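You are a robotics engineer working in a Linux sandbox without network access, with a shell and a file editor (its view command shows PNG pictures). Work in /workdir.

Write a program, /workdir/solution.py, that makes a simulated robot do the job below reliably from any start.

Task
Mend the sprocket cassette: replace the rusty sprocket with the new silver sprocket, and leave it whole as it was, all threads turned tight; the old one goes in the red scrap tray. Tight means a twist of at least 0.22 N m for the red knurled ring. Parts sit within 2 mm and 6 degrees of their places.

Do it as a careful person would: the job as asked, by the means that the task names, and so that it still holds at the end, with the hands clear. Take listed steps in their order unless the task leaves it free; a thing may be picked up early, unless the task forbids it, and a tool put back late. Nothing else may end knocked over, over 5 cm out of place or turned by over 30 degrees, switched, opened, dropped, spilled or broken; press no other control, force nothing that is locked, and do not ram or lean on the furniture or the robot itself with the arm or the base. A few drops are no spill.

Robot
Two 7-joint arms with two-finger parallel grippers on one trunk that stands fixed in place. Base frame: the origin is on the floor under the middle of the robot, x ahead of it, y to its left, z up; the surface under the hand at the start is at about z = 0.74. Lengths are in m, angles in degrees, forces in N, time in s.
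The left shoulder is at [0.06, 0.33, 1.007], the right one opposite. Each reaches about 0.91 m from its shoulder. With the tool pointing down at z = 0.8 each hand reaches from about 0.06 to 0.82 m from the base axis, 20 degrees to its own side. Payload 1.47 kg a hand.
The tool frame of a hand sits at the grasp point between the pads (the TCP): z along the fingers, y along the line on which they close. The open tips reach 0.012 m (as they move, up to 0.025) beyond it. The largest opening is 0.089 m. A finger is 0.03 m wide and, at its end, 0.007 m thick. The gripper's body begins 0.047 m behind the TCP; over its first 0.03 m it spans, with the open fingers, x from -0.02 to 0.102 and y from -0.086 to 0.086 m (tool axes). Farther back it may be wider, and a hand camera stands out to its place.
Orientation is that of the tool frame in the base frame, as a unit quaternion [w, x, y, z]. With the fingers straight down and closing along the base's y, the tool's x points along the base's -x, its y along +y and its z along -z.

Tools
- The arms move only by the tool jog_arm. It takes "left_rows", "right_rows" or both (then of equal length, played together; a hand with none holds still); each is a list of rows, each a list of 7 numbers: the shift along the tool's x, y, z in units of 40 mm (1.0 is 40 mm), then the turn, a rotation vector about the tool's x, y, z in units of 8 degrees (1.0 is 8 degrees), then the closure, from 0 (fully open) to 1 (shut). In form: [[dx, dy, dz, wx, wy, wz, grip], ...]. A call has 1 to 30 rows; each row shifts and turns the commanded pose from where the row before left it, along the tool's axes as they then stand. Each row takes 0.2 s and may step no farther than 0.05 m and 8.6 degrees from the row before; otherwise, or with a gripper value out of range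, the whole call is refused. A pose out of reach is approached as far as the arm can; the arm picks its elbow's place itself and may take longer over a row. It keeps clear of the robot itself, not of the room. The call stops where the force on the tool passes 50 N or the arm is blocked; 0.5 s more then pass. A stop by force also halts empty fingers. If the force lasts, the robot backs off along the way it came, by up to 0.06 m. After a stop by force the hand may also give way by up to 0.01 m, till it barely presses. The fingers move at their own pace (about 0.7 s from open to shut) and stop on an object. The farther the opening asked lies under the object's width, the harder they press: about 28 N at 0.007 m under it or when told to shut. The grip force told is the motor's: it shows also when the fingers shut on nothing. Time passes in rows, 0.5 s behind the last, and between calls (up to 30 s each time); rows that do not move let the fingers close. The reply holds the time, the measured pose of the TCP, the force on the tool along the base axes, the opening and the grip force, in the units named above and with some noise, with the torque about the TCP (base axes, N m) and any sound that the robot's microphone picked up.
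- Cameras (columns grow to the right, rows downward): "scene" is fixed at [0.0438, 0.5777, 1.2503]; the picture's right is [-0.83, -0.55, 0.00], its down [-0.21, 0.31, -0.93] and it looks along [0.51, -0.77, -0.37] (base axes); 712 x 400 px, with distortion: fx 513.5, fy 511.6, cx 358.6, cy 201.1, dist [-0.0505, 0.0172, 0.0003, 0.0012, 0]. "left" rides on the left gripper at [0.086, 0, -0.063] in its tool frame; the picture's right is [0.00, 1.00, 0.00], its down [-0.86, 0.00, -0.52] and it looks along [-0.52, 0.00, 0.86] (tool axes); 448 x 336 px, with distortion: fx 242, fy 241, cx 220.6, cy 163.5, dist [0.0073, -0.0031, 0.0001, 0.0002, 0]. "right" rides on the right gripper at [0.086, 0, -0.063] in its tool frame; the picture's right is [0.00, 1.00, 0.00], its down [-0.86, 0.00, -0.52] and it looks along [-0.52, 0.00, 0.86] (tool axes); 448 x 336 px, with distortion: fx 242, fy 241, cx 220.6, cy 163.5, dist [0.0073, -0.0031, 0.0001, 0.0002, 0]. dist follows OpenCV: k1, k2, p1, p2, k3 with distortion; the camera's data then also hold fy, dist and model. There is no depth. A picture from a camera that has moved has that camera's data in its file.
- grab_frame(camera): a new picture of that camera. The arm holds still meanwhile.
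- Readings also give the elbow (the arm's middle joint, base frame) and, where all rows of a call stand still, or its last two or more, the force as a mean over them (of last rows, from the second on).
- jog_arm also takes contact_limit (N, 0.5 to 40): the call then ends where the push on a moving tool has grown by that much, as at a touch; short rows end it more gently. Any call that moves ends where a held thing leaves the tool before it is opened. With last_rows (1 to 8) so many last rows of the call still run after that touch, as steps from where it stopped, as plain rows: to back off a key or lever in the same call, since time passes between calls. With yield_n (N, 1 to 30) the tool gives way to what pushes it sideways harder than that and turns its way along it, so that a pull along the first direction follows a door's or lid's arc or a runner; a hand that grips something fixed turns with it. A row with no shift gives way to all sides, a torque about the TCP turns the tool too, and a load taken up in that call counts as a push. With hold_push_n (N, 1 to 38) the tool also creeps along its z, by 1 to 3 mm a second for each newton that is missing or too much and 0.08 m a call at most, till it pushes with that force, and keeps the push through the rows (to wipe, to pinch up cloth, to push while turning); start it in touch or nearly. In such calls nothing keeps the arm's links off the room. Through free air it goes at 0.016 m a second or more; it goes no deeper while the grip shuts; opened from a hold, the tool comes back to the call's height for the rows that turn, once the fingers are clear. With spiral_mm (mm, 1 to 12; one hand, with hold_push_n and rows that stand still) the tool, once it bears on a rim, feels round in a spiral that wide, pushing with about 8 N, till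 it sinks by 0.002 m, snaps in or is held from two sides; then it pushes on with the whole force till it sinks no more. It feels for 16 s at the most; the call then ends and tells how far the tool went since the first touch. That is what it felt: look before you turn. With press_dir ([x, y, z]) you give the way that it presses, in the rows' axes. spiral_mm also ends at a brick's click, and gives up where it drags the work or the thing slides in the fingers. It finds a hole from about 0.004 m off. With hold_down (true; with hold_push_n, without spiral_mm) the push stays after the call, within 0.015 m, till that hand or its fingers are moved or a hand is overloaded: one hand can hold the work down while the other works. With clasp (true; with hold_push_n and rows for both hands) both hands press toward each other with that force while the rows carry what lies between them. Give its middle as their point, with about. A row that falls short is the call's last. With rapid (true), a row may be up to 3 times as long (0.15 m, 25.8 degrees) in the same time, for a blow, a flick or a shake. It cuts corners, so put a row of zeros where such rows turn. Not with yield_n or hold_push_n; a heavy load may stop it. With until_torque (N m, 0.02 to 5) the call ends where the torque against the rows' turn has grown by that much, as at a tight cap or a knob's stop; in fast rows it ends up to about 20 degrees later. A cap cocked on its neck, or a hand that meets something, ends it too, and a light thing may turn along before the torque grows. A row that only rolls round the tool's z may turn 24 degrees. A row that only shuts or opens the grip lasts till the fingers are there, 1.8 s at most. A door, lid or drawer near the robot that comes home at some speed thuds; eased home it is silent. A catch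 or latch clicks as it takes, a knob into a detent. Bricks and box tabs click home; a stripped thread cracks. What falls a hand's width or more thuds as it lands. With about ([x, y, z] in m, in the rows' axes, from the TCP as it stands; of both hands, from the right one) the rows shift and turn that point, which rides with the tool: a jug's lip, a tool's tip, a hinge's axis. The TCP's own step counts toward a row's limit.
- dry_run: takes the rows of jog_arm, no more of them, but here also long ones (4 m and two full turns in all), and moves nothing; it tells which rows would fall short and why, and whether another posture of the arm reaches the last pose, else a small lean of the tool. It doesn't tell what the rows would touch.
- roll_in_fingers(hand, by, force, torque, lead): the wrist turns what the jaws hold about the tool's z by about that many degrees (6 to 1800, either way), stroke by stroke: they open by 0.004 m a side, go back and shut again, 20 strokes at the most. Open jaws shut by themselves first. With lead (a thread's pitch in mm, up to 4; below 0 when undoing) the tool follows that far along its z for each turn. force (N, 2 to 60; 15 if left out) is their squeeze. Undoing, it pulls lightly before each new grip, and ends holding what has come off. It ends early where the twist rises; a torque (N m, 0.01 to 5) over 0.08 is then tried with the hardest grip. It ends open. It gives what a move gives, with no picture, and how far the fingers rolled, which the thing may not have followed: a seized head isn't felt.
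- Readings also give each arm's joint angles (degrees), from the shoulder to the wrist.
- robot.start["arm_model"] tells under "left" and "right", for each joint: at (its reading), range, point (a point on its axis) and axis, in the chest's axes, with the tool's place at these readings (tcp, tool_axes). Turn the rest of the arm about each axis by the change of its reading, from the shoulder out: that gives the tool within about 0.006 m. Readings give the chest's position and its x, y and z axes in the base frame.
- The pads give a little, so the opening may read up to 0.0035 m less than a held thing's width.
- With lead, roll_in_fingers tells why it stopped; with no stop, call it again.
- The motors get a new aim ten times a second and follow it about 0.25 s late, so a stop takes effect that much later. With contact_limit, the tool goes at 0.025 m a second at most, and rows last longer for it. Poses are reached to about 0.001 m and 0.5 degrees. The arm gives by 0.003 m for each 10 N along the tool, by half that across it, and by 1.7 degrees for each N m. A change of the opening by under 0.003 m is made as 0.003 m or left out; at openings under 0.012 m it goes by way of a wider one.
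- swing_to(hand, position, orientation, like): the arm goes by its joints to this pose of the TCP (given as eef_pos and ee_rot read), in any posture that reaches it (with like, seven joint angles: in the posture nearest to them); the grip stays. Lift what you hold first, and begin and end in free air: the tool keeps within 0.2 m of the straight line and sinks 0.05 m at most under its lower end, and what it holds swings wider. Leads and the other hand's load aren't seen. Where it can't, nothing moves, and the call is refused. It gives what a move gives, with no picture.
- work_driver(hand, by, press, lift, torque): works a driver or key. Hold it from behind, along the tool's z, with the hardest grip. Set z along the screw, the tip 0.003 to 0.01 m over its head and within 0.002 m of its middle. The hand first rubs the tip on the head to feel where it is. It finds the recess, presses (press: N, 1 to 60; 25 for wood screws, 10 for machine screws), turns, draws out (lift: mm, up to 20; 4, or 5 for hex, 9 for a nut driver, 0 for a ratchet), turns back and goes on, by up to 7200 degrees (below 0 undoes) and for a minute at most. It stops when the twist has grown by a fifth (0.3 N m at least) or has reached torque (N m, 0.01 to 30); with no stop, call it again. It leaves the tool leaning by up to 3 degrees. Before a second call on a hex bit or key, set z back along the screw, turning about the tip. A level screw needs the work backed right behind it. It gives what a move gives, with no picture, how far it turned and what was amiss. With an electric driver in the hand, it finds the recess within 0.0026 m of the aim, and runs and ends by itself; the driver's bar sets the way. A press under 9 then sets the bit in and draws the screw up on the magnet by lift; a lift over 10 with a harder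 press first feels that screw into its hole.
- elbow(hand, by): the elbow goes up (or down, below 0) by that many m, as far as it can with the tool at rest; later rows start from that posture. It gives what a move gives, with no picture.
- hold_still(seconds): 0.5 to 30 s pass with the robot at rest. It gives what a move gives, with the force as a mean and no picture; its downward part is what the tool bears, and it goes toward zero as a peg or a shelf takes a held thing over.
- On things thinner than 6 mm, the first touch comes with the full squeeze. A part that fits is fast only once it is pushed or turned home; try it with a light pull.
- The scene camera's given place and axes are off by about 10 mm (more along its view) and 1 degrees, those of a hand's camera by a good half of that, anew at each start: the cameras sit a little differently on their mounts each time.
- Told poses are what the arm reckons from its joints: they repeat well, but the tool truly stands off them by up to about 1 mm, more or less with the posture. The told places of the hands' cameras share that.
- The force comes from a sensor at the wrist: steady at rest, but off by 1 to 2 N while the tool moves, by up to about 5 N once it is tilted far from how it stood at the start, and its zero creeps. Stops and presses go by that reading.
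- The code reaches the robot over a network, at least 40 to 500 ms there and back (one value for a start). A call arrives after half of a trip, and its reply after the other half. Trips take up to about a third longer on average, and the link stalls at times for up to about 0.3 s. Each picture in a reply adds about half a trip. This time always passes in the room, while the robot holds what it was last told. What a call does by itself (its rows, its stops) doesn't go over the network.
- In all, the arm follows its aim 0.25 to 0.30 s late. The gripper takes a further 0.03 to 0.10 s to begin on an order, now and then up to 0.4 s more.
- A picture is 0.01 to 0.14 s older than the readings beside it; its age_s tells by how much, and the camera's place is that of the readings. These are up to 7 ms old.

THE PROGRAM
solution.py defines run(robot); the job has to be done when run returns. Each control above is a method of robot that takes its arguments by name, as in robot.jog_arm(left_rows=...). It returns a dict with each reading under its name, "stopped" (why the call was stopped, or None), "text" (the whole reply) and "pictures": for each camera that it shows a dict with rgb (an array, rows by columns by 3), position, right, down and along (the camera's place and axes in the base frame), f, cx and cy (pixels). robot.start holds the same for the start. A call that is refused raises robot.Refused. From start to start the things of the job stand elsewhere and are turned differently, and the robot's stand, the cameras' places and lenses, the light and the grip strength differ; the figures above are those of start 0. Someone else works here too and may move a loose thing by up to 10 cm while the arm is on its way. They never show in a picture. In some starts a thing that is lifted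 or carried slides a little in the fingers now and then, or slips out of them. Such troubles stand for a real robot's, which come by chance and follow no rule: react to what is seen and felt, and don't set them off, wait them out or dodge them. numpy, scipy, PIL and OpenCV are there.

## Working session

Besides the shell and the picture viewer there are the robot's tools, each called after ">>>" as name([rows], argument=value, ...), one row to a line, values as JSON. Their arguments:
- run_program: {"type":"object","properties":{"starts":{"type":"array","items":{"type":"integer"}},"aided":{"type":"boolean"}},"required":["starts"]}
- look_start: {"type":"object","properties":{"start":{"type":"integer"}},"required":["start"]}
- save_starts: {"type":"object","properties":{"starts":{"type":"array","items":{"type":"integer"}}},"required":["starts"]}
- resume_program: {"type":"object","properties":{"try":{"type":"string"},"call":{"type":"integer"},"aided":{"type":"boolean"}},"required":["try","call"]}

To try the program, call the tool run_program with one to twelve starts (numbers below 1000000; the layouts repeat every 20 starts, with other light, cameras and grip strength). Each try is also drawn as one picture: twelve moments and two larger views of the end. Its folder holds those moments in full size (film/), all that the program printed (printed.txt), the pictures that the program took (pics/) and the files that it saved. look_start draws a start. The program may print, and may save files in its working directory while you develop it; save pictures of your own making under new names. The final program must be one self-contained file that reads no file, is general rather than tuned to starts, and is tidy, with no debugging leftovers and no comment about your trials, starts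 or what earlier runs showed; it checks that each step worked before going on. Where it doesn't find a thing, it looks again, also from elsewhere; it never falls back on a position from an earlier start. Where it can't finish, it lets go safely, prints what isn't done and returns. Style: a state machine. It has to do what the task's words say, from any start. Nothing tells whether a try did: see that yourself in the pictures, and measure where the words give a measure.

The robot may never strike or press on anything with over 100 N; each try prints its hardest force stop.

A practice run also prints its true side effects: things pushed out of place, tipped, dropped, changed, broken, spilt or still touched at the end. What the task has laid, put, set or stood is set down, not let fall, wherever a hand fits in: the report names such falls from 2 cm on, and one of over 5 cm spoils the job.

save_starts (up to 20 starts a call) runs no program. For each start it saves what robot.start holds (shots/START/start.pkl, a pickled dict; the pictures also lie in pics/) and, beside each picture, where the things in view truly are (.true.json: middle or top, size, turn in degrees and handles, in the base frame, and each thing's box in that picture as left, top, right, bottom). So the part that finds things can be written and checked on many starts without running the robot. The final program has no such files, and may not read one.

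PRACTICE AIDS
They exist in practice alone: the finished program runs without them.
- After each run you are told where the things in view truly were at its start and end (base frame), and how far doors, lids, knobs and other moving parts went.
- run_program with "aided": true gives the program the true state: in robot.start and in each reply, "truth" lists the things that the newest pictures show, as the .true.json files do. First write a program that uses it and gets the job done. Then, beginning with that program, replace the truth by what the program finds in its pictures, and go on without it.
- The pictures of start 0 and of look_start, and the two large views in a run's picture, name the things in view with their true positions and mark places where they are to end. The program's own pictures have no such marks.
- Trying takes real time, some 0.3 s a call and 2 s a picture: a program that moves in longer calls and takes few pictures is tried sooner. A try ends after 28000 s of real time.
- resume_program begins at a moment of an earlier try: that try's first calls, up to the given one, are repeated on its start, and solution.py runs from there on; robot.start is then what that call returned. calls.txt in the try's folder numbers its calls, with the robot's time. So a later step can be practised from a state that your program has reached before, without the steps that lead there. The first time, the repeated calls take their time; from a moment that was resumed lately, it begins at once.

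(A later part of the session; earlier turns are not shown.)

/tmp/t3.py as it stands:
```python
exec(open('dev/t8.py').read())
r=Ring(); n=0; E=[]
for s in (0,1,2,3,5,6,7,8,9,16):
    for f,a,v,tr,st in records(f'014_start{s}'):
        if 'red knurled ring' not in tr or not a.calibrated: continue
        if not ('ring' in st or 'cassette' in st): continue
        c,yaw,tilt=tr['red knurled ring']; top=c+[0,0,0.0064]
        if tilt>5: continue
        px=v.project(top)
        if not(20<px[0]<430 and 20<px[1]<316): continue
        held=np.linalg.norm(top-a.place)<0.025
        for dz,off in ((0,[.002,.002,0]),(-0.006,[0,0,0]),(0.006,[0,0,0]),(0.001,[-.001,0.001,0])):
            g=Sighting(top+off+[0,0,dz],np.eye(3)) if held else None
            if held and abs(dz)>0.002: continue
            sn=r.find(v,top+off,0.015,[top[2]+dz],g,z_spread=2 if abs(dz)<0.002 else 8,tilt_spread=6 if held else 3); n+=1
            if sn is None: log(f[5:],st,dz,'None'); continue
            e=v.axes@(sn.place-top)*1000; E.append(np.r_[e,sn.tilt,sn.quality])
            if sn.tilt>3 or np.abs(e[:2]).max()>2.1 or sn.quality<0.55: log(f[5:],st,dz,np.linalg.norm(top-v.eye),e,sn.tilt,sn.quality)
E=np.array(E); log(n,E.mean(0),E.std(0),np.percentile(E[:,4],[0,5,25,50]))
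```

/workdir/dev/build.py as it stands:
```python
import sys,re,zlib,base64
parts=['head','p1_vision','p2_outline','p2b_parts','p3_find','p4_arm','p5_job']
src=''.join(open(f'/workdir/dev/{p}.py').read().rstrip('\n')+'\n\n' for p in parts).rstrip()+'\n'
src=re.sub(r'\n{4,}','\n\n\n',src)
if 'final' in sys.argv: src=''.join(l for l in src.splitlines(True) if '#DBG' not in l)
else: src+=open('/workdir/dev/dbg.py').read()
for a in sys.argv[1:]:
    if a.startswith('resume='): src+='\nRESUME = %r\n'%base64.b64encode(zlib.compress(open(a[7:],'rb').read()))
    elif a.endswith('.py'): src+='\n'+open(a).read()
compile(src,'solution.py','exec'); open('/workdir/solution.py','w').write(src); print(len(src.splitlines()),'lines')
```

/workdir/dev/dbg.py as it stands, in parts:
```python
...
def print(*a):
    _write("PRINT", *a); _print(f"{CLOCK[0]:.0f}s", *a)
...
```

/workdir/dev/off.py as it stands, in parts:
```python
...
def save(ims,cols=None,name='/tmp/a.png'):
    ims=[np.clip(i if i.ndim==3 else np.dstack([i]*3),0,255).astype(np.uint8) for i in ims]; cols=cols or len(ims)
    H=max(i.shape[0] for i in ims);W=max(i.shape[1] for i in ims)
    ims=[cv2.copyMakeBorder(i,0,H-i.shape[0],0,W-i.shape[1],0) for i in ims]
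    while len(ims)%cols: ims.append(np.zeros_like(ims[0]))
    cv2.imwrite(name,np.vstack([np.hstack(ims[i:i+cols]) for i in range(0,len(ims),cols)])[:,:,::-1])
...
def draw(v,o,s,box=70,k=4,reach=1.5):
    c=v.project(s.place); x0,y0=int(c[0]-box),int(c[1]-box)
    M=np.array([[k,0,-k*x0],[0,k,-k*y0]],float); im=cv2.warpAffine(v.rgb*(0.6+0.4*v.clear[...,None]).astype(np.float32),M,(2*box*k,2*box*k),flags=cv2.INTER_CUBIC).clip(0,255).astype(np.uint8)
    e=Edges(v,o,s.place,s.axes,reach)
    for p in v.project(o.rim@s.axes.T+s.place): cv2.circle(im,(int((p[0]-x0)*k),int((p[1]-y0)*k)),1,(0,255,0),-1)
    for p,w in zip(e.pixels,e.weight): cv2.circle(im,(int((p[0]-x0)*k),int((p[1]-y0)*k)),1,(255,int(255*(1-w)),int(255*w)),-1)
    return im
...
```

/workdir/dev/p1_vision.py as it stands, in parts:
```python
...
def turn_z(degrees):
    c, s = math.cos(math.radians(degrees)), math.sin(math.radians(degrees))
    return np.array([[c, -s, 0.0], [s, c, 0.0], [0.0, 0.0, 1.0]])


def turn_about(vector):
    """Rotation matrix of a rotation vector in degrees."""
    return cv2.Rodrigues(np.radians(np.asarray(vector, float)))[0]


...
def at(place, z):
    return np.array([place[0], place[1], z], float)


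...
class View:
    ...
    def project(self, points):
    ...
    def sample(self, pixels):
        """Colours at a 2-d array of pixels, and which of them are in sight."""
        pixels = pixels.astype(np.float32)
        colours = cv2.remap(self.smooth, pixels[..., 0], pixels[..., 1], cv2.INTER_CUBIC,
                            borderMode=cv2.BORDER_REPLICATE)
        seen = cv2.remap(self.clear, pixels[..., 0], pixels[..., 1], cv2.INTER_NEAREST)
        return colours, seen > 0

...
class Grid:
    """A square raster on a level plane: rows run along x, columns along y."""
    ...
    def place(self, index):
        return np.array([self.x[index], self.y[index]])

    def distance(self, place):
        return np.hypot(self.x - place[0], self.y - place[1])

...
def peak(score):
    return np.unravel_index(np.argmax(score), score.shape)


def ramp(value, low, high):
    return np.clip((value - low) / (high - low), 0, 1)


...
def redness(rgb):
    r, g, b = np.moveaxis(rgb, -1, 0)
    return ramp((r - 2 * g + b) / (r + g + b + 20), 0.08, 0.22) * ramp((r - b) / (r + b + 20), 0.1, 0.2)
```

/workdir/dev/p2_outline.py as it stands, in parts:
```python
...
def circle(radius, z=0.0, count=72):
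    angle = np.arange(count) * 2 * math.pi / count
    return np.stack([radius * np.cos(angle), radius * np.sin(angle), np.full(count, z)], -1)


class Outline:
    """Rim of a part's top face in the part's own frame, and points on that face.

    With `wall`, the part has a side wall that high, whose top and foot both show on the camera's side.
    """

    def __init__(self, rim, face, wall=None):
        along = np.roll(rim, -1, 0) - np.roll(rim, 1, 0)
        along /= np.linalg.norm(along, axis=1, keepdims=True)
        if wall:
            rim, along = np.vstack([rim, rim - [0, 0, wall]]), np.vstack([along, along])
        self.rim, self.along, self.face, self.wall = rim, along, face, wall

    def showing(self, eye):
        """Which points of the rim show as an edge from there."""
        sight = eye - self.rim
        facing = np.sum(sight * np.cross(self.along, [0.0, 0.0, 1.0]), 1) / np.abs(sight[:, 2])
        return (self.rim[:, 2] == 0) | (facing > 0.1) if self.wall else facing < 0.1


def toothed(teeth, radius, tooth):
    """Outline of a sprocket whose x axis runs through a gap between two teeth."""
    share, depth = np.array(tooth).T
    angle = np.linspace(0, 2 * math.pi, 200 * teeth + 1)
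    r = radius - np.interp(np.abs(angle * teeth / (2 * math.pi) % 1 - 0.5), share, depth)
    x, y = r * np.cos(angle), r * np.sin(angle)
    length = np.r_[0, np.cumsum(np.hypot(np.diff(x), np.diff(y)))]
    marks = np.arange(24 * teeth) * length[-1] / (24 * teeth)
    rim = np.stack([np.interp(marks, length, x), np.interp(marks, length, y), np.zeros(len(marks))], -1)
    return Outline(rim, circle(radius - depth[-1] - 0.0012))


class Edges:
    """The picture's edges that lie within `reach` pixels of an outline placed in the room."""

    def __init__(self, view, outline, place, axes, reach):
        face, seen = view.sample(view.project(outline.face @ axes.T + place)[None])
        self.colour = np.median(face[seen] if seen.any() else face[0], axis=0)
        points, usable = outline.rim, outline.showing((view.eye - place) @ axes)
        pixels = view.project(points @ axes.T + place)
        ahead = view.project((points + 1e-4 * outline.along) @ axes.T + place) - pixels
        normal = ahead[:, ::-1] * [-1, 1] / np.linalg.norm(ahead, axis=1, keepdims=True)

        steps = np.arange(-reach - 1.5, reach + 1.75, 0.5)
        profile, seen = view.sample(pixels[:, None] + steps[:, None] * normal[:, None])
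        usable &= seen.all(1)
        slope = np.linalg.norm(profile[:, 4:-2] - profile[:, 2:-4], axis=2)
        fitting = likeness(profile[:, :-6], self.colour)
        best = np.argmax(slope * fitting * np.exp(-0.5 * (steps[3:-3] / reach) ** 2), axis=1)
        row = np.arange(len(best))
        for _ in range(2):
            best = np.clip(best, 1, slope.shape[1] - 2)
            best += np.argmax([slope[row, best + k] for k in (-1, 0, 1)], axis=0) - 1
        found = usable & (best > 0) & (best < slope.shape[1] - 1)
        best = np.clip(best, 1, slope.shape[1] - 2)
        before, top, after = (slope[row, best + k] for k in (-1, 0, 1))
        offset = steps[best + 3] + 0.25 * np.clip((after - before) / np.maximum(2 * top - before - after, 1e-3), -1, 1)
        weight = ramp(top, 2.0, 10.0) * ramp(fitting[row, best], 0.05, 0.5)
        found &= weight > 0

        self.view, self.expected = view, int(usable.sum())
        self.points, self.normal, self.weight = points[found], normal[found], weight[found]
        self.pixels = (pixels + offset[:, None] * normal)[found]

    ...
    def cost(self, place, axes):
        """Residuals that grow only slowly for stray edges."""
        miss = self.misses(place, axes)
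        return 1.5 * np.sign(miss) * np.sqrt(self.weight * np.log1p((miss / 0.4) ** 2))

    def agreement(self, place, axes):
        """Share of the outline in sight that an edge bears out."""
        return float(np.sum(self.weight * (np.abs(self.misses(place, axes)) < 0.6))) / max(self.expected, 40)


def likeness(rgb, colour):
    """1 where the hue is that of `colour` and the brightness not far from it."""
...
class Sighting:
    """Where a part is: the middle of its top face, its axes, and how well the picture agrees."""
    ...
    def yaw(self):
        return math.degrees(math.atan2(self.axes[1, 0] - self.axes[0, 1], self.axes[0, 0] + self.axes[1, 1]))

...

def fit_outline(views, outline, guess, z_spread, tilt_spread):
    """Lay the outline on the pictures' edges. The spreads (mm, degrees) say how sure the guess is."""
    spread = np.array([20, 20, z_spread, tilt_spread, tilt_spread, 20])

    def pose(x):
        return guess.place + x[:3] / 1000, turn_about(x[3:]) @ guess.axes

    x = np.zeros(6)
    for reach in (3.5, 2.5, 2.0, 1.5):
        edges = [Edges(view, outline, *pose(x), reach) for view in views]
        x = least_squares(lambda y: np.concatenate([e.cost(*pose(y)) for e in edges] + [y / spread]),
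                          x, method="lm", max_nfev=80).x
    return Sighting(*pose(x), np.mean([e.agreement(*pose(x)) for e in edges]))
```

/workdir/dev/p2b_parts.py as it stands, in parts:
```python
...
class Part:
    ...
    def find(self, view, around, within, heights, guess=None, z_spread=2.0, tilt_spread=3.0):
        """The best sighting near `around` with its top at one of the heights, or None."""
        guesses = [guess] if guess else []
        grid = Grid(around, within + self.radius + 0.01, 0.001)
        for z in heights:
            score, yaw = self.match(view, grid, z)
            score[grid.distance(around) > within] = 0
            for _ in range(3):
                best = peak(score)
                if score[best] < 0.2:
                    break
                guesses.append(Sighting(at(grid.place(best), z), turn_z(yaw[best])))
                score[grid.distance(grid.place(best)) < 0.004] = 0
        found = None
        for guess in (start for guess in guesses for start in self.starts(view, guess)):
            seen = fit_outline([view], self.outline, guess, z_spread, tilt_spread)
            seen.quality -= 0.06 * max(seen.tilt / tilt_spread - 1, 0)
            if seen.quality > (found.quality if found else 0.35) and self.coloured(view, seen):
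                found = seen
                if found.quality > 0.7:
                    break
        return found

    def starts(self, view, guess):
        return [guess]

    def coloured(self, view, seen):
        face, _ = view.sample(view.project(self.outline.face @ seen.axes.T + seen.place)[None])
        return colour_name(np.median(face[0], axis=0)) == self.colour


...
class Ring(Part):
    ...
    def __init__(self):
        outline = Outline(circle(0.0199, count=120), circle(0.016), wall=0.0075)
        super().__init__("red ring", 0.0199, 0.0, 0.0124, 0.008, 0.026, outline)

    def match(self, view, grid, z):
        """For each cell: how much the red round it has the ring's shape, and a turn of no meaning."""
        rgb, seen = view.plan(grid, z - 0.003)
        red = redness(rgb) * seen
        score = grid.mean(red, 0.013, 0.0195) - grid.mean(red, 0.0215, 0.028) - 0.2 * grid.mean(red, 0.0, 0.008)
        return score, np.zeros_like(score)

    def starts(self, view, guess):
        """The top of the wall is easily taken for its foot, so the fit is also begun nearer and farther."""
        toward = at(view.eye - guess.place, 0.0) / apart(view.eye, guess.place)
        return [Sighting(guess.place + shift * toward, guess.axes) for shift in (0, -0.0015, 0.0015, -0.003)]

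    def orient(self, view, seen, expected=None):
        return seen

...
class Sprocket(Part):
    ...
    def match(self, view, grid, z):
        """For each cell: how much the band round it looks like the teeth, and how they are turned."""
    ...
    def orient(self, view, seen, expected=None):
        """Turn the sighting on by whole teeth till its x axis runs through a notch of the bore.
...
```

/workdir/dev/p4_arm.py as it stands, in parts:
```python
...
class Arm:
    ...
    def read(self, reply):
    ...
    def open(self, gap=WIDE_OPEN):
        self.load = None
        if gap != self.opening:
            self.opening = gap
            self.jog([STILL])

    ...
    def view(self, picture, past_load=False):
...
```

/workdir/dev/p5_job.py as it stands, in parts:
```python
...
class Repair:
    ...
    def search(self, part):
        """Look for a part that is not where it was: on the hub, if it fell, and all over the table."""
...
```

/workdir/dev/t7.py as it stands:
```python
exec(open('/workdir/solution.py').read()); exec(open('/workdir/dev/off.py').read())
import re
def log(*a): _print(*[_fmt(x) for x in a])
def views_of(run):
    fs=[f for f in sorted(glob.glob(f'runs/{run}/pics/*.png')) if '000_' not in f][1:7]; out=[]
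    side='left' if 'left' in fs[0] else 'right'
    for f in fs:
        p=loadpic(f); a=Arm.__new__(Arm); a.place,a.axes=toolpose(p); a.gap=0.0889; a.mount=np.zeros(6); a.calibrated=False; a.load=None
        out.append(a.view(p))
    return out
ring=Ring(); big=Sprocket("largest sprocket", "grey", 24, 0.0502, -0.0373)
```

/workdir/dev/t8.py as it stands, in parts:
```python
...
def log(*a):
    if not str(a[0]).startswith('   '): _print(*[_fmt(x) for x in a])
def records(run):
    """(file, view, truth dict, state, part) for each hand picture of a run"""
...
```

```bash
cd /workdir && cat > /tmp/t4.py <<'EOF'
exec(open('dev/t8.py').read())
ims=[]
for f in ('014_start5/pics/106_right','014_start6/pics/324_right','014_start8/pics/105_left','014_start9/pics/108_left','014_start0/pics/291_right','014_start3/pics/111_right','014_start16/pics/342_left','014_start2/pics/109_left'):
    im=cv2.imread('runs/'+f+'.png')[:,:,::-1]
    ims.append(cv2.resize(im[140:300,140:310],None,fx=2.2,fy=2.2,interpolation=cv2.INTER_CUBIC))
save(ims,4)
EOF
python3 /tmp/t4.py; grep -h "in hand" runs/01[0-4]*/log.txt | awk '{print}' | python3 -c "
import sys,re
for l in sys.stdin:
    m=re.search(r'moved \[(.*?)\] (\S+) tilt \[(.*?)\]',l)
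    if not m: print(l.strip()); continue
    mv=[float(x) for x in m.group(1).split()]; t=[float(x) for x in m.group(3).split()]
    if max(map(abs,mv))>1.0 or abs(float(m.group(2)))>2 or max(map(abs,t))>3: print(l.strip()[:200])
"; grep -h "in hand" runs/01[0-4]*/log.txt | wc -l
```

```text
140.3    in hand red ring offset [-1.04 -0.1598 13.55] moved [0.7287 -0.624 0.1256] tilt [-1.41 -0.0423] q 0.946 at [0.5312 -0.0698 0.9321]
168.4    in hand black sprocket offset [0.0072 0.1474 17.86] moved [0.084 0.4512 0.3079] tilt [-0.2549 -0.1921] q 0.8719 at [0.5305 -0.0688 0.9228]
197.3    in hand gold sprocket offset [0.3052 -0.2632 16.33] moved [-0.6483 -0.6005 0.8878] tilt [-0.5782 0.1888] q 0.8693 at [0.5298 -0.0697 0.9244]
228.3    in hand rusty sprocket offset [-0.1824 0.0447 17.34] moved [0.1584 0.2626 0.1812] tilt [-1.32 -0.2528] q 0.9081 at [0.5308 -0.0696 0.9231]
263.8    in hand silver sprocket offset [-0.2481 -0.12 16.38] moved [0.2121 -0.2932 0.5807] tilt [-0.2085 0.3348] q 0.9826 at [0.5046 0.0537 0.8127]
267.6    in hand silver sprocket offset [-0.2474 0.3573 16.41] moved [0.4146 0.2362 -0.0296] tilt [-0.0828 0.1931] q 0.9707 at [0.5307 -0.07 0.9265]
301.4    in hand gold sprocket offset [-0.1401 -0.1198 16.51] moved [-0.1955 -0.4626 1.82] tilt [-0.8316 1.44] q 0.8588 at [0.294 -0.1497 0.7886]
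306.1    in hand gold sprocket offset [0.8696 0.0901 16.65] moved [-0.8167 0.63 -0.1307] tilt [-0.0471 0.711] q 0.8933 at [0.5304 -0.0686 0.9273]
321.1    in hand gold sprocket offset [-1.41 -0.233 17.02] moved [1.90 -1.30 -0.3822] tilt [5.72 -0.6367] q 0.8135 at [0.5322 -0.0707 0.927]
335.1    in hand gold sprocket offset [-0.9159 -0.232 17.05] moved [-0.4392 0.2189 -0.0232] tilt [5.20 -0.7401] q 0.8201 at [0.5296 -0.0694 0.9276]
351.3    in hand gold sprocket offset [-0.8553 -0.152 17.11] moved [-0.019 0.099 -0.0672] tilt [6.36 -1.20] q 0.7809 at [0.5313 -0.0696 0.9268]
360.2    in hand gold sprocket offset [-0.2081 0.1047 16.45] moved [-0.4602 0.5196 0.6666] tilt [7.87 -1.47] q 0.8005 at [0.5308 -0.0707 0.9272]
367.7    in hand gold sprocket offset [-0.4955 0.0653 16.94] moved [0.2357 -0.1694 -0.4845] tilt [11.36 -2.34] q 0.8625 at [0.5287 -0.0696 0.9273]
376.7    in hand gold sprocket offset [-0.7584 -0.0324 16.61] moved [0.19 -0.2063 0.3252] tilt [19.28 -5.29] q 0.8288 at [0.5311 -0.0706 0.9267]
393.7    in hand gold sprocket offset [-0.4491 -0.1962 16.27] moved [-0.349 -0.0019 0.3394] tilt [19.92 -5.43] q 0.7736 at [0.5309 -0.0702 0.927]
403.1    in hand gold sprocket NOT SEEN
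403.1    in hand gold sprocket NOT SEEN
403.1    in hand gold sprocket NOT SEEN
403.1    in hand gold sprocket NOT SEEN
403.1    in hand gold sprocket NOT SEEN
141.3    in hand red ring offset [-0.2916 0.1888 13.75] moved [0.0031 0.4397 -0.0937] tilt [-0.1887 0.6319] q 0.9494 at [0.68 -0.0201 0.9325]
169.8    in hand black sprocket offset [-0.5911 0.3393 18.47] moved [0.3901 0.1825 -0.0522] tilt [0.6456 0.0671] q 0.8833 at [0.68 -0.02 0.9229]
200.1    in hand gold sprocket offset [1.12 0.2244 16.65] moved [-0.0512 0.9809 0.8668] tilt [-0.088 0.0253] q 0.8371 at [0.6792 -0.0181 0.9252]
231.9    in hand rusty sprocket offset [0.0449 0.0738 17.40] moved [-0.0084 -0.2212 -0.3852] tilt [0.0744 0.2651] q 0.8959 at [0.6797 -0.0201 0.9236]
272.4    in hand silver sprocket offset [-0.0054 0.0467 16.34] moved [-0.24 1.01 0.1842] tilt [0.3409 -0.374] q 0.9261 at [0.5173 0.0926 0.813]
276.7    in hand silver sprocket offset [-0.5178 0.0482 15.47] moved [-0.0005 0.5099 0.8709] tilt [0.46 -0.4348] q 0.9429 at [0.68 -0.0196 0.9267]
285.5    in hand silver sprocket offset [0.6776 -0.1369 15.99] moved [0.1885 -1.20 -0.5133] tilt [0.5247 0.196] q 0.8879 at [0.6802 -0.021 0.9281]
324.6    in hand gold sprocket offset [-0.6089 -0.0065 17.57] moved [0.5595 0.4052 0.3004] tilt [-0.1593 0.6873] q 0.918 at [0.5641 -0.2911 0.7866]
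329.4    in hand gold sprocket offset [0.0562 0.142 16.69] moved [-0.5254 -0.44 0.8777] tilt [-0.5889 0.1654] q 0.8019 at [0.6797 -0.0198 0.9266]
369.1    in hand black sprocket offset [0.1442 -0.2331 18.34] moved [0.4255 0.1548 0.1829] tilt [-0.6677 -0.9197] q 0.9349 at [0.6774 -0.2475 0.7865]
373.8    in hand black sprocket offset [0.2986 0.1652 17.75] moved [-0.4067 0.1221 0.5963] tilt [-0.1996 -0.6424] q 0.9189 at [0.6801 -0.0192 0.9266]
408.3    in hand red ring offset [-1.28 -0.1377 16.23] moved [0.6652 0.8865 -0.3618] tilt [-0.4629 -0.2881] q 1.00 at [0.4841 0.0065 0.797]
412.6    in hand red ring offset [-1.12 -0.3733 15.86] moved [0.1367 -0.2521 0.3681] tilt [-0.4486 -0.8759] q 0.9375 at [0.6801 -0.0185 0.9274]
142.6    in hand red ring offset [-1.23 0.2771 13.00] moved [0.5755 -0.5889 -0.1441] tilt [0.1719 0.512] q 0.9042 at [0.6807 0.0785 0.9325]
177.7    in hand black sprocket offset [-0.0213 0.1028 17.89] moved [-0.0437 -0.1776 -0.0186] tilt [-0.5592 0.1201] q 0.7645 at [0.6804 0.0799 0.9242]
207.4    in hand gold sprocket offset [0.508 -0.1129 16.34] moved [-0.4878 -0.6983 0.9814] tilt [0.1698 -0.278] q 0.8133 at [0.6802 0.0796 0.9258]
237.7    in hand rusty sprocket offset [0.5566 -0.3561 17.12] moved [-0.2626 -0.4674 -0.3022] tilt [0.6331 -0.7426] q 0.933 at [0.68 0.0795 0.9245]
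134.3    in hand red ring offset [-0.7173 -0.2408 13.65] moved [-0.0516 -0.4026 -0.085] tilt [-0.0163 0.9991] q 0.9605 at [0.5802 0.0787 0.9332]
167.4    in hand black sprocket offset [0.5963 0.2187 17.10] moved [-0.6476 -0.4202 0.977] tilt [0.4889 -0.3573] q 0.7762 at [0.5798 0.08 0.9244]
205.4    in hand gold sprocket offset [0.6413 0.2143 17.27] moved [-0.1361 -0.244 0.6387] tilt [0.0106 -0.0028] q 0.9001 at [0.5803 0.0787 0.9246]
234.7    in hand rusty sprocket offset [-0.1262 0.327 16.51] moved [-0.163 0.4287 -0.0031] tilt [-0.0471 -0.2297] q 0.9181 at [0.5793 0.0798 0.9243]
277.1    in hand silver sprocket offset [-0.2767 0.2171 15.99] moved [0.0862 0.5122 1.08] tilt [-0.4468 0.4102] q 0.9286 at [0.5438 0.2335 0.8132]
280.8    in hand silver sprocket offset [-0.0691 0.1892 16.36] moved [-0.198 0.0631 -0.3674] tilt [-0.9129 0.7144] q 0.8117 at [0.5803 0.0793 0.9278]
319.9    in hand gold sprocket offset [-0.347 -0.0588 16.86] moved [0.1753 -0.1411 0.6509] tilt [-1.04 0.8397] q 0.9737 at [0.4362 0.2362 0.7884]
324.1    in hand gold sprocket offset [0.9412 -0.0459 15.43] moved [-1.16 0.5637 1.43] tilt [-1.23 -2.24] q 0.9064 at [0.5798 0.0791 0.9282]
332.9    in hand gold sprocket offset [1.02 0.0967 15.44] moved [-0.0058 0.1647 -0.0124] tilt [-1.01 -1.76] q 0.914 at [0.5799 0.0801 0.9286]
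345.0    in hand gold sprocket offset [1.03 0.0706 15.33] moved [-0.0208 -0.0189 0.1098] tilt [-1.15 -2.09] q 0.903 at [0.5796 0.0795 0.9296]
354.6    in hand gold sprocket offset [1.14 -0.0513 15.32] moved [-0.1531 -0.0559 0.0055] tilt [-0.9935 -2.27] q 0.9057 at [0.5789 0.0809 0.9289]
362.8    in hand gold sprocket offset [1.11 -0.1807 15.52] moved [-0.0303 -0.1306 -0.2026] tilt [-0.4662 -2.19] q 0.9008 at [0.5788 0.0802 0.929]
370.5    in hand gold sprocket offset [0.6728 0.1458 15.47] moved [0.5379 0.0754 0.0472] tilt [0.1822 -2.48] q 0.9211 at [0.5803 0.0799 0.9291]
378.9    in hand gold sprocket offset [1.29 -0.0477 15.51] moved [-0.6353 0.1248 -0.0386] tilt [-0.1129 -2.46] q 0.9226 at [0.5802 0.0802 0.9284]
388.8    in hand gold sprocket offset [0.7527 -0.2079 15.43] moved [0.3964 -0.3976 0.0842] tilt [0.3564 -2.63] q 0.8913 at [0.5809 0.0813 0.929]
397.2    in hand gold sprocket offset [1.41 -0.1747 15.48] moved [-0.5655 0.345 -0.0566] tilt [1.26 -2.91] q 0.9016 at [0.5795 0.0797 0.9286]
411.4    in hand gold sprocket offset [1.47 0.1094 14.68] moved [0.0829 0.2747 0.8011] tilt [4.67 -4.90] q 0.8851 at [0.5797 0.0801 0.9292]
418.3    in hand gold sprocket offset [1.25 0.1037 15.04] moved [0.1933 -0.1156 -0.3514] tilt [7.00 -5.64] q 0.8686 at [0.5785 0.0809 0.9293]
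432.4    in hand gold sprocket offset [1.10 0.0418 14.94] moved [0.1006 -0.1265 0.0965] tilt [8.85 -6.61] q 0.8472 at [0.5792 0.0805 0.93]
448.0    in hand gold sprocket offset [0.4582 0.0797 15.10] moved [0.5785 -0.2819 -0.1575] tilt [9.19 -7.15] q 0.8666 at [0.5797 0.0805 0.9287]
462.6    in hand gold sprocket offset [0.2388 0.1392 15.10] moved [0.2207 -0.0546 -0.0006] tilt [11.61 -8.28] q 0.8582 at [0.5781 0.0814 0.9292]
477.4    in hand gold sprocket offset [0.3292 0.2109 14.48] moved [-0.0425 0.1094 0.6181] tilt [13.54 -9.02] q 0.8615 at [0.5797 0.0802 0.9301]
492.3    in hand gold sprocket offset [0.2474 -0.3142 14.83] moved [-0.1845 -0.4978 -0.3512] tilt [14.22 -9.25] q 0.903 at [0.5784 0.0813 0.9292]
507.4    in hand gold sprocket offset [0.374 0.3198 14.60] moved [0.1985 0.6133 0.2406] tilt [14.16 -9.85] q 0.8481 at [0.5773 0.0805 0.93]
522.5    in hand gold sprocket offset [0.356 0.0749 14.49] moved [-0.105 -0.222 0.1093] tilt [14.19 -9.64] q 0.8686 at [0.5777 0.0812 0.9294]
537.5    in hand gold sprocket offset [0.3603 -0.2288 14.22] moved [-0.1541 -0.2618 0.2679] tilt [15.64 -10.44] q 0.8086 at [0.5775 0.0813 0.9304]
553.5    in hand gold sprocket offset [0.4198 0.0062 14.12] moved [0.0649 0.2342 0.0984] tilt [16.21 -10.53] q 0.7842 at [0.5795 0.0795 0.9301]
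562.3    in hand gold sprocket offset [0.017 0.0986 14.04] moved [0.3961 -0.1185 0.0813] tilt [17.23 -11.20] q 0.7972 at [0.5801 0.0795 0.9311]
578.2    in hand gold sprocket offset [0.1707 0.3775 14.22] moved [0.0026 0.3184 -0.177] tilt [17.83 -11.48] q 0.7999 at [0.5799 0.0794 0.9303]
587.0    in hand gold sprocket offset [0.0452 -0.3785 13.90] moved [-0.2647 -0.7204 0.3145] tilt [18.11 -11.89] q 0.8104 at [0.58 0.0795 0.9299]
603.1    in hand gold sprocket offset [0.1518 -0.1392 14.35] moved [0.025 0.2598 -0.4519] tilt [18.18 -11.51] q 0.8374 at [0.5802 0.0795 0.93]
611.9    in hand gold sprocket offset [0.2313 -0.1403 14.24] moved [-0.0695 0.0383 0.1139] tilt [18.40 -12.01] q 0.8074 at [0.5797 0.0798 0.93]
627.9    in hand gold sprocket offset [0.3078 -0.0065 14.10] moved [-0.0009 0.154 0.1316] tilt [18.79 -12.12] q 0.7909 at [0.5794 0.0792 0.9301]
642.9    in hand gold sprocket offset [0.3874 -0.0408 14.16] moved [-0.0863 0.0097 -0.0551] tilt [19.24 -12.35] q 0.8488 at [0.578 0.082 0.9302]
659.1    in hand gold sprocket offset [0.1311 0.193 14.17] moved [0.3377 0.0791 -0.0052] tilt [19.20 -12.19] q 0.8051 at [0.5797 0.08 0.9304]
668.2    in hand gold sprocket offset [0.2289 0.3672 13.61] moved [0.0003 0.2022 0.5506] tilt [22.79 -14.06] q 0.8727 at [0.5799 0.0791 0.9311]
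677.5    in hand gold sprocket offset [0.1611 0.2837 13.90] moved [0.0174 -0.1048 -0.2893] tilt [23.41 -14.85] q 0.8421 at [0.5797 0.0791 0.9304]
693.0    in hand gold sprocket offset [-0.3076 0.0809 13.66] moved [0.307 -0.4084 0.246] tilt [23.49 -14.76] q 0.8476 at [0.5778 0.0808 0.9308]
709.5    in hand gold sprocket NOT SEEN
709.5    in hand gold sprocket NOT SEEN
709.5    in hand gold sprocket offset [-0.1149 0.2178 13.56] moved [-0.1002 0.2137 0.0991] tilt [24.02 -14.84] q 0.8538 at [0.58 0.0794 0.9311]
725.7    in hand gold sprocket offset [0.2181 0.1063 13.55] moved [-0.3449 0.0659 0.0068] tilt [24.31 -14.69] q 0.8259 at [0.5775 0.0815 0.9304]
742.1    in hand gold sprocket NOT SEEN
301.0    in hand gold sprocket offset [0.1834 0.3765 17.25] moved [0.3891 -0.3431 0.4762] tilt [-1.79 -1.47] q 0.8661 at [0.2951 -0.1492 0.7885]
305.7    in hand gold sprocket offset [0.5406 0.0025 17.05] moved [-0.3725 0.3593 0.1918] tilt [-1.95 -0.2645] q 0.985 at [0.5314 -0.0695 0.9266]
313.4    in hand gold sprocket offset [0.4266 0.4423 17.31] moved [0.4381 -0.1167 -0.2606] tilt [-1.49 0.0855] q 0.9747 at [0.531 -0.0691 0.927]
323.1    in hand gold sprocket offset [0.1985 0.161 16.38] moved [-0.278 -0.2286 0.9379] tilt [-0.9377 0.8001] q 0.974 at [0.5309 -0.0696 0.9278]
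140.5    in hand red ring offset [-0.5954 -0.183 13.19] moved [0.3026 -0.0606 0.0628] -4.69 tilt [-1.76 -0.6439] q 0.8796 at [0.5325 -0.0691 0.9333]
168.5    in hand black sprocket offset [-0.4351 0.3742 18.25] moved [0.3635 -0.0768 0.0157] 29.86 tilt [0.0608 0.6467] q 0.876 at [0.531 -0.0699 0.9235]
197.9    in hand gold sprocket offset [-0.4382 -0.1145 17.39] moved [0.5413 -0.4275 0.0302] -120.21 tilt [-0.5401 -0.4844] q 0.8477 at [0.5307 -0.0697 0.9244]
375.8    in hand red ring offset [0.365 -0.044 16.43] moved [0.2059 -0.7881 -0.0563] 2.67 tilt [-0.8 0.0356] q 0.9872 at [0.3959 -0.0072 0.7963]
192.5    in hand black sprocket offset [-0.4408 -0.155 18.33] moved [-0.0242 -0.0527 0.0639] -89.93 tilt [0.3894 -0.3825] q 0.8808 at [0.6795 0.0796 0.922]
225.2    in hand gold sprocket offset [1.00 -0.0531 17.84] moved [-0.5799 -0.7224 -0.147] -120.12 tilt [0.477 -0.4362] q 0.8796 at [0.6785 0.0795 0.9235]
259.0    in hand rusty sprocket offset [0.7627 0.0054 16.92] moved [-0.3522 -0.4216 -0.1069] 78.61 tilt [0.7436 -1.02] q 0.9011 at [0.6784 0.0784 0.924]
422.8    in hand red ring offset [0.2932 -0.3854 15.65] moved [-0.852 -0.2966 0.0057] -2.49 tilt [-0.6283 -0.1476] q 1.00 at [0.5346 0.1231 0.7967]
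177.7    in hand black sprocket offset [-0.0491 -0.1172 17.82] moved [0.0409 0.3854 -0.0978] 150.08 tilt [0.4433 -0.4251] q 0.7498 at [0.6795 0.0799 0.9233]
207.3    in hand gold sprocket offset [-0.1009 -0.178 17.76] moved [0.2164 0.1505 0.0593] -119.95 tilt [0.1833 -0.2434] q 0.8624 at [0.68 0.0801 0.9235]
146.7    in hand red ring offset [-1.16 0.0937 13.80] moved [0.5603 -1.01 0.1495] 0.3428 tilt [-0.8918 1.46] q 0.9103 at [0.5806 0.0784 0.9329]
181.0    in hand black sprocket offset [-0.0303 0.4357 18.82] moved [-0.6156 0.2786 0.0593] 30.02 tilt [-0.1413 0.0145] q 0.8854 at [0.5794 0.0804 0.9219]
219.0    in hand gold sprocket offset [0.0854 0.381 17.74] moved [-0.6766 0.0928 -0.0644] -119.94 tilt [0.0392 -0.1934] q 0.8689 at [0.5791 0.0804 0.9239]
210.4    in hand black sprocket offset [0.41 0.0032 18.28] moved [-0.1916 0.0275 -0.044] -90.00 tilt [-0.1257 -0.1127] q 0.8959 at [0.4792 -0.0196 0.9233]
243.6    in hand gold sprocket offset [-0.4051 0.1114 17.97] moved [0.0443 -0.0138 -0.044] -119.87 tilt [-0.0641 0.1329] q 0.9139 at [0.4805 -0.0192 0.9231]
477.8    in hand red ring offset [-0.4069 0.1272 16.11] moved [-0.1961 0.277 -0.0424] 3.62 tilt [-0.4051 -0.0127] q 0.9877 at [0.3342 -0.063 0.7969]
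482.5    in hand red ring offset [-0.5777 0.0442 16.05] moved [0.1702 -0.0843 0.0587] 3.51 tilt [-1.10 -0.0119] q 0.95 at [0.4798 -0.0197 0.9278]
145.4    in hand red ring offset [-0.8341 0.3372 13.40] moved [0.8853 -0.8417 0.067] 2.23 tilt [0.0619 1.06] q 0.8684 at [0.4817 0.0802 0.9337]
173.0    in hand black sprocket offset [-0.0232 -0.3957 18.25] moved [0.2044 -0.625 0.1022] 29.93 tilt [0.288 0.5006] q 0.8685 at [0.529 -0.0703 0.9234]
202.8    in hand gold sprocket offset [0.2542 -0.5525 17.48] moved [-0.1066 -0.3958 0.048] -120.05 tilt [-0.1506 0.2001] q 0.832 at [0.5289 -0.0709 0.9236]
376.0    in hand black sprocket offset [0.5743 -0.1867 18.00] moved [-1.05 -0.7855 0.0126] -0.162 tilt [-0.1673 -0.0204] q 0.8758 at [0.3929 -0.008 0.7877]
417.5    in hand red ring offset [-0.1794 -0.2954 15.68] moved [-0.1195 -0.0433 -0.0199] -2.31 tilt [-2.02 -0.3476] q 0.7942 at [0.5303 -0.0702 0.9277]
137.5    in hand red ring offset [0.6689 -0.1403 13.54] moved [-0.9081 0.3975 0.015] 4.31 tilt [-1.66 0.0337] q 0.8595 at [0.5285 -0.0709 0.9331]
164.4    in hand black sprocket offset [0.0792 -0.5377 19.03] moved [0.0723 -0.2716 -0.1216] -90.37 tilt [-0.0811 0.7332] q 0.795 at [0.53 -0.071 0.9222]
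192.4    in hand gold sprocket offset [0.5211 -0.2646 18.07] moved [-0.6185 0.3174 -0.0579] -120.17 tilt [0.1234 0.6414] q 0.8236 at [0.529 -0.0706 0.9231]
340.5    in hand gold sprocket offset [0.1167 -0.251 16.52] moved [0.1496 0.0873 0.8086] -0.088 tilt [0.0394 3.85] q 0.8767 at [0.5307 -0.0715 0.9264]
139.8    in hand red ring offset [-1.02 0.0726 12.81] moved [0.1028 -0.6098 0.0489] 3.36 tilt [-1.10 1.09] q 0.923 at [0.5821 -0.0223 0.9327]
167.0    in hand black sprocket offset [0.4211 -0.0736 17.80] moved [0.0003 -0.0769 0.0617] -89.76 tilt [-0.4223 0.171] q 0.8369 at [0.5804 -0.0212 0.9228]
194.6    in hand gold sprocket offset [-0.7205 -0.4688 17.44] moved [-0.151 -1.07 0.0846] 0.1605 tilt [0.1537 0.5846] q 0.86 at [0.5815 -0.0217 0.9237]
223.2    in hand rusty sprocket offset [0.0701 -0.0097 16.80] moved [-0.1043 0.3064 -0.0307] 78.70 tilt [-0.236 0.5308] q 0.9388 at [0.5807 -0.0207 0.9248]
393.9    in hand red ring offset [-0.5464 -0.0924 16.05] moved [-0.0564 0.2859 0.0164] -2.85 tilt [-0.3572 0.1825] q 1.00 at [0.4699 0.0781 0.7968]
397.7    in hand red ring offset [-0.4238 -0.5851 15.91] moved [-0.3722 -0.3456 0.1384] 2.24 tilt [-1.04 -1.44] q 0.8396 at [0.5815 -0.0203 0.928]
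139.5    in hand red ring offset [0.2115 0.1403 13.30] moved [0.18 0.1043 0.1584] -26.42 tilt [-1.23 2.18] q 0.8435 at [0.6308 0.0791 0.9323]
171.5    in hand black sprocket offset [0.0519 0.6867 18.35] moved [-1.05 0.2012 -0.0338] 30.07 tilt [-0.205 -0.4124] q 0.8057 at [0.6292 0.0801 0.9221]
201.0    in hand gold sprocket offset [-0.6313 -0.2841 17.81] moved [0.1623 0.4346 -0.0661] -119.96 tilt [-0.1754 -0.1962] q 0.8289 at [0.6302 0.0806 0.9233]
231.4    in hand rusty sprocket offset [0.0262 -0.261 17.38] moved [0.3078 0.1728 -0.0229] 78.52 tilt [-0.0768 -0.0967] q 0.9079 at [0.6298 0.0802 0.9233]
375.4    in hand black sprocket offset [-2.45 -0.1768 14.81] moved [-0.6114 2.08 3.15] 0.0499 tilt [-2.57 -1.26] q 0.5832 at [0.6289 0.0816 0.9286]
187.0    in hand black sprocket offset [0.295 -0.2718 18.66] moved [0.6869 -0.5039 -0.1374] 30.01 tilt [0.0145 -0.3362] q 0.7934 at [0.5797 0.0798 0.9221]
218.5    in hand gold sprocket offset [-0.2496 -0.1354 17.56] moved [0.0551 -0.1098 0.0079] -120.06 tilt [0.0065 -0.5229] q 0.7126 at [0.5791 0.0805 0.923]
199
```

View /tmp/a.png

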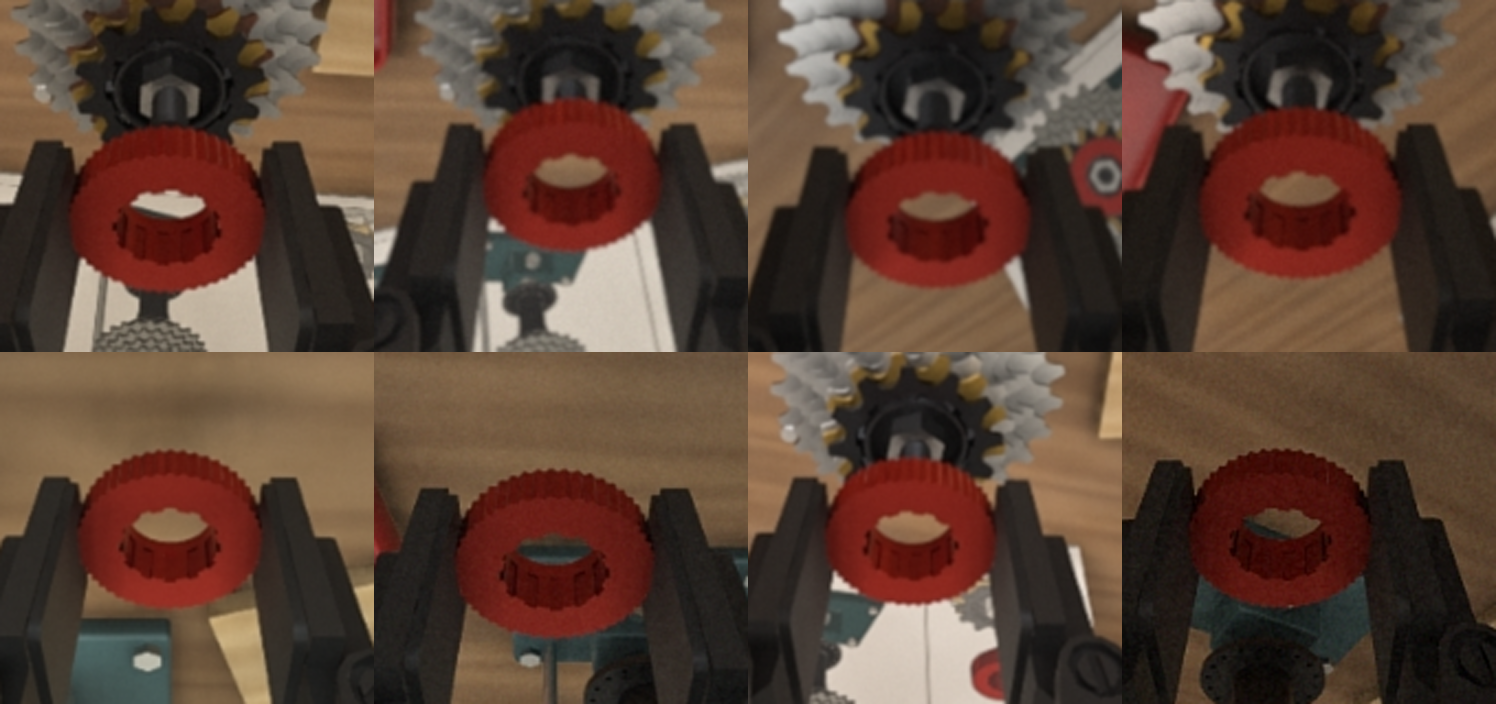

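```bash
cd /workdir && python3 - <<'EOF'
p='dev/p2_outline.py'; s=open(p).read()
a=s.index('class Outline:'); b=s.index('def toothed')
s=s[:a]+'''class Outline:
    """Rim of a part's top face in the part's own frame, and points on that face."""

    def __init__(self, rim, face):
        along = np.roll(rim, -1, 0) - np.roll(rim, 1, 0)
        self.rim, self.face, self.along = rim, face, along / np.linalg.norm(along, axis=1, keepdims=True)

    def walled(self, eye):
        """The points of the rim where the side wall shows from there."""
        sight = eye - self.rim
        return np.sum(sight * np.cross(self.along, [0.0, 0.0, 1.0]), 1) > 0.1 * np.abs(sight[:, 2])

    def showing(self, eye):
        """How much each point of the rim counts as an edge from there."""
        return 1.0 * ~self.walled(eye)

    def fitting(self, eye, inside, outside, colour):
        """How well the colours on the two sides of an edge suit each point of the rim."""
        return likeness(inside, colour)


class RedDrum(Outline):
    """Both ends of this part's wall show: red lies beyond the upper one, but not beyond its foot."""

    def __init__(self, radius, wall):
        super().__init__(circle(radius, count=120), circle(0.8 * radius))
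        self.rim, self.along = np.vstack([self.rim, self.rim - [0, 0, wall]]), np.vstack([self.along] * 2)
        self.foot = self.rim[:, 2] < 0

    def showing(self, eye):
        return np.where(self.walled(eye), 0.5, 1.0 * ~self.foot)

    def fitting(self, eye, inside, outside, colour):
        upper = likeness(inside, colour) * np.where(self.walled(eye)[:, None], redness(outside), 1.0)
        return np.where(self.foot[:, None], redness(inside) * (1 - redness(outside)), upper)


'''+s[b:]
s=s.replace('''        points, usable = outline.rim, outline.showing((view.eye - place) @ axes)
''','''        points, eye = outline.rim, (view.eye - place) @ axes
''')
s=s.replace('''        usable &= seen.all(1)
''','''        share = outline.showing(eye) * seen.all(1)
''')
s=s.replace('''        fitting = likeness(profile[:, :-6], self.colour)
''','''        fitting = outline.fitting(eye, profile[:, :-6], profile[:, 6:], colour)
''')
s=s.replace('self.colour = np.median(face','colour = np.median(face')
s=s.replace('found = usable & (best > 0)','found = (best > 0)')
s=s.replace('weight = ramp(top, 2.0, 10.0)','weight = share * ramp(top, 2.0, 10.0)')
s=s.replace('int(usable.sum())','share.sum()')
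open(p,'w').write(s)
p='dev/p2b_parts.py'; s=open(p).read()
s=s.replace('''        outline = Outline(circle(0.0199, count=120), circle(0.016), wall=0.0075)
        super().__init__("red ring", 0.0199, 0.0, 0.0124, 0.008, 0.026, outline)''','''        super().__init__("red ring", 0.0199, 0.0, 0.0124, 0.008, 0.026, RedDrum(0.0199, 0.0075))''')
s=s.replace('''        for guess in (start for guess in guesses for start in self.starts(view, guess)):''','''        for guess in guesses:''')
s=s.replace('''    def starts(self, view, guess):
        return [guess]

''','')
a=s.index('    def starts(self'); b=s.index('    def orient(self, view, seen, expected=None):\n        return seen')
s=s[:a]+s[b:]
open(p,'w').write(s)
EOF
python3 dev/build.py; time python3 /tmp/t3.py
```

```text
1443 lines
014_start1/pics/296_left.png note_loss red ring 0.006 0.2639 [-0.1739 2.20 -3.36] 0.7586 0.8646
014_start1/pics/299_left.png fetch red ring 0.006 0.2739 [-0.7154 2.94 -4.44] 0.89 0.8515
014_start1/pics/301_left.png fetch red ring 0.006 0.3459 [-0.1464 4.35 -13.99] 2.44 0.8618
014_start1/pics/313_left.png fetch red ring 0.001 0.12 [-0.2558 -2.20 -4.65] 1.11 0.7611
014_start3/pics/298_right.png fetch red ring 0 0.1125 [0.0876 0.1338 -1.45] 0.3992 0.5124
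014_start5/pics/106_right.png unscrew red ring 0 0.1123 [0.7633 -1.12 -0.6793] 3.99 0.557
014_start5/pics/106_right.png unscrew red ring 0.001 0.1123 [0.8232 -1.37 -0.6766] 4.56 0.5157
014_start9/pics/306_left.png fit red ring 0.001 0.111 [-0.374 -3.51 -4.90] 6.44 0.5549
464 [-0.1126 0.1696 -1.07 0.6126 0.8465] [0.4401 0.702 1.98 0.5161 0.0934] [0.5124 0.6862 0.7994 0.8605]
real	0m33.383s
user	0m33.246s
sys	0m0.183s
```

```bash
cd /workdir && python3 - <<'EOF'
p='dev/p2_outline.py'; s=open(p).read()
s=s.replace('''    """Rim of a part's top face in the part's own frame, and points on that face."""
''','''    """Rim of a part's top face in the part's own frame, and points on that face."""
    reaches = (3.5, 2.5, 2.0, 1.5)      # how many pixels off its edges are sought, round by round
''')
s=s.replace('''but not beyond its foot."""
''','''but not beyond its foot."""
    reaches = (8.0, 5.0, 3.0, 2.0, 1.5)
''')
a=s.index('def fit_outline')
s=s[:a]+'''def fit_outline(view, outline, guess, z_spread, tilt_spread):
    """Lay the outline on the picture's edges. The spreads (mm, degrees) say how sure the guess is."""
    spread = np.array([20, 20, z_spread, tilt_spread, tilt_spread, 20])

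    def pose(x):
        return guess.place + x[:3] / 1000, turn_about(x[3:]) @ guess.axes

    x = np.zeros(6)
    for reach in outline.reaches:
        edges = Edges(view, outline, *pose(x), reach)
        x = least_squares(lambda y: np.r_[edges.cost(*pose(y)), y / spread], x, method="lm", max_nfev=80).x
    return Sighting(*pose(x), edges.agreement(*pose(x)))
'''
s=s.replace('''        return 1.5 * np.sign(miss) * np.sqrt(self.weight * np.log1p((miss / 0.4) ** 2))''','''        return 1.5 * np.sign(miss) * np.sqrt(self.weight * np.log1p((miss / self.slack) ** 2))''')
s=s.replace('''        self.view, self.expected = view, share.sum()''','''        self.view, self.expected, self.slack = view, share.sum(), max(0.4, 0.5 * reach - 1.35)''')
open(p,'w').write(s)
p='dev/p2b_parts.py'; s=open(p).read()
s=s.replace('fit_outline([view],','fit_outline(view,')
open(p,'w').write(s)
EOF
python3 dev/build.py; time python3 /tmp/t3.py
cat > /tmp/t5.py <<'EOF'
exec(open('dev/t8.py').read())
for run,true in (('014_start4',(.48,.08)),('014_start5',(.53,-.07))):
  for v in views_of(run):
    r=ring.find(v,true,0.035,.8946+np.array([0,9,-9])/1000,z_spread=20)
    g=Grid(r.place,0.07,0.001); sc,yaw=big.match(v,g,r.place[2]+big.seat); sc[g.distance(r.place)>0.006]=0; k=peak(sc)
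    s=fit_outline(v,big.outline,Sighting(at(g.place(k),r.place[2]+big.seat),turn_z(yaw[k])),20,3)
    face,_=v.sample(v.project(big.outline.face @ s.axes.T + s.place)[None])
    log(r.quality,sc[k],(g.place(k)-r.place[:2])*1000,s.quality,s.tilt,np.median(face[0],0),big.coloured(v,s))
EOF
python3 /tmp/t5.py
```

```text
1444 lines
014_start0/pics/294_right.png fit red ring 0.001 0.1177 [1.05 -0.7598 -0.9994] 4.13 0.5558
014_start1/pics/281_left.png fetch red ring 0.006 0.1619 [-0.6683 -0.8013 -6.31] 0.5623 0.4625
014_start1/pics/299_left.png fetch red ring 0.006 0.2739 [-0.5021 2.58 -3.76] 0.8816 0.8328
014_start5/pics/106_right.png unscrew red ring 0 0.1123 [-0.1551 -1.61 -1.33] 4.05 0.4977
014_start5/pics/106_right.png unscrew red ring 0.001 0.1123 [-0.6964 -1.40 -0.6047] 4.32 0.502
014_start5/pics/115_right.png lay_down red ring 0.006 0.1555 [-0.2059 -0.4673 -3.81] 0.1775 0.4519
014_start5/pics/314_right.png fit red ring 0 0.1149 [0.305 -0.6827 -1.39] 1.59 0.4799
014_start5/pics/314_right.png fit red ring 0.001 0.1149 [0.1324 -0.7956 -1.51] 1.94 0.4162
014_start6/pics/012_right.png measure_cassette 0.006 0.1425 [0.2216 0.3128 -1.86] 0.4859 0.5258
014_start6/pics/324_right.png fit red ring 0.001 0.1221 [-0.2358 -1.46 -1.50] 2.45 0.5493
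014_start8/pics/105_left.png unscrew red ring 0.001 0.1185 [0.29 -1.09 -1.79] 1.88 0.3878
014_start9/pics/108_left.png unscrew red ring 0.001 0.1082 [-0.8649 -2.02 -2.39] 2.04 0.5352
014_start9/pics/303_left.png fetch red ring 0.001 0.1111 [0.0128 -0.7789 -0.7573] 1.80 0.4223
464 [-0.1155 0.1733 -0.9137 0.6111 0.8371] [0.4415 0.6537 1.87 0.4804 0.1043] [0.3878 0.6657 0.7896 0.8532]
0.6557 0.1851 [-1.00 -1.00] 0.5177 1.02 [112.16 101.34 95.05] True
0.7226 0.1355 [1.00 4.00] 0.113 1.65 [110.47 96.27 87.63] True
0.8273 0.122 [1.00 -5.00] 0.2105 6.76 [112.10 91.57 83.91] False
0.7275 0.3382 [0. 0.] 0.6094 0.7421 [142.16 124.80 120.40] True
0.8601 0.3592 [-1.00 -1.00] 0.4655 0.8947 [140.47 107.81 100.64] False
0.8663 0.3442 [-1.00 -1.00] 0.5075 0.6755 [127.22 103.75 95.92] False
0.8805 0.1892 [-1.00 0.] 0.5698 0.526 [104.47 95.93 86.38] True
0.7887 0.1868 [-1.00 0.] 0.5828 0.7021 [117.78 107.40 98.03] True
0.8769 0.3518 [-1.00 0.] 0.5767 0.3116 [163.02 129.46 119.76] False
0.8409 0.1928 [1.00 0.] 0.5575 0.2684 [137.22 127.48 117.99] True
0.8451 0.1547 [0. 0.] 0.5564 0.3215 [120.21 100.03 90.94] False
0.8608 0.271 [0. 0.] 0.5198 0.7728 [127.56 116.02 105.70] True
real	0m39.954s
user	0m39.892s
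sys	0m0.163s
```

```bash
cd /workdir && cat > /tmp/t5.py <<'EOF'
exec(open('dev/t8.py').read())
ims=[]
want={'014_start5':('314','106'),'014_start8':('105',),'014_start9':('303','108'),'014_start0':('294',)}
for run,ns in want.items():
    for f,a,v,tr,st in records(run):
        if not any(f'/{n}_' in f for n in ns): continue
        top=tr['red knurled ring'][0]+[0,0,0.0064]
        g=Sighting(top+[-.001,.001,.001],np.eye(3))
        s=fit_outline(v,ring.outline,g,2,6); s2=fit_outline(v,ring.outline,s,2,6)
        log(f,v.axes@(s.place-top)*1000,s.tilt,s.quality,v.axes@(s2.place-top)*1000,s2.tilt,s2.quality)
        ims.append(draw(v,ring.outline,s,box=55,k=4))
save(ims,3)
EOF
python3 /tmp/t5.py
```

```text
runs/014_start5/pics/106_right.png [-0.4941 -1.70 -2.29] 3.70 0.0804 [-0.4273 -1.64 -1.61] 4.64 0.1357
runs/014_start5/pics/314_right.png [-0.7721 -1.58 -2.39] 3.75 0.3796 [1.17 -1.80 -4.04] 2.35 0.3045
runs/014_start8/pics/105_left.png [0.9584 -3.18 -3.18] 1.98 0.0369 [0.1647 -1.94 -2.24] 4.43 0.2615
runs/014_start9/pics/108_left.png [-1.09 -2.33 -2.82] 2.43 0.2497 [-0.6206 -1.16 -1.25] 0.9288 0.5946
runs/014_start9/pics/303_left.png [-0.0432 -0.5822 -0.424] 1.26 0.3465 [-0.0044 -0.7781 -1.55] 0.7352 0.7272
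runs/014_start0/pics/294_right.png [1.05 -0.7598 -0.9994] 4.13 0.5558 [0.2308 -0.06 0.58] 2.38 0.5315
```

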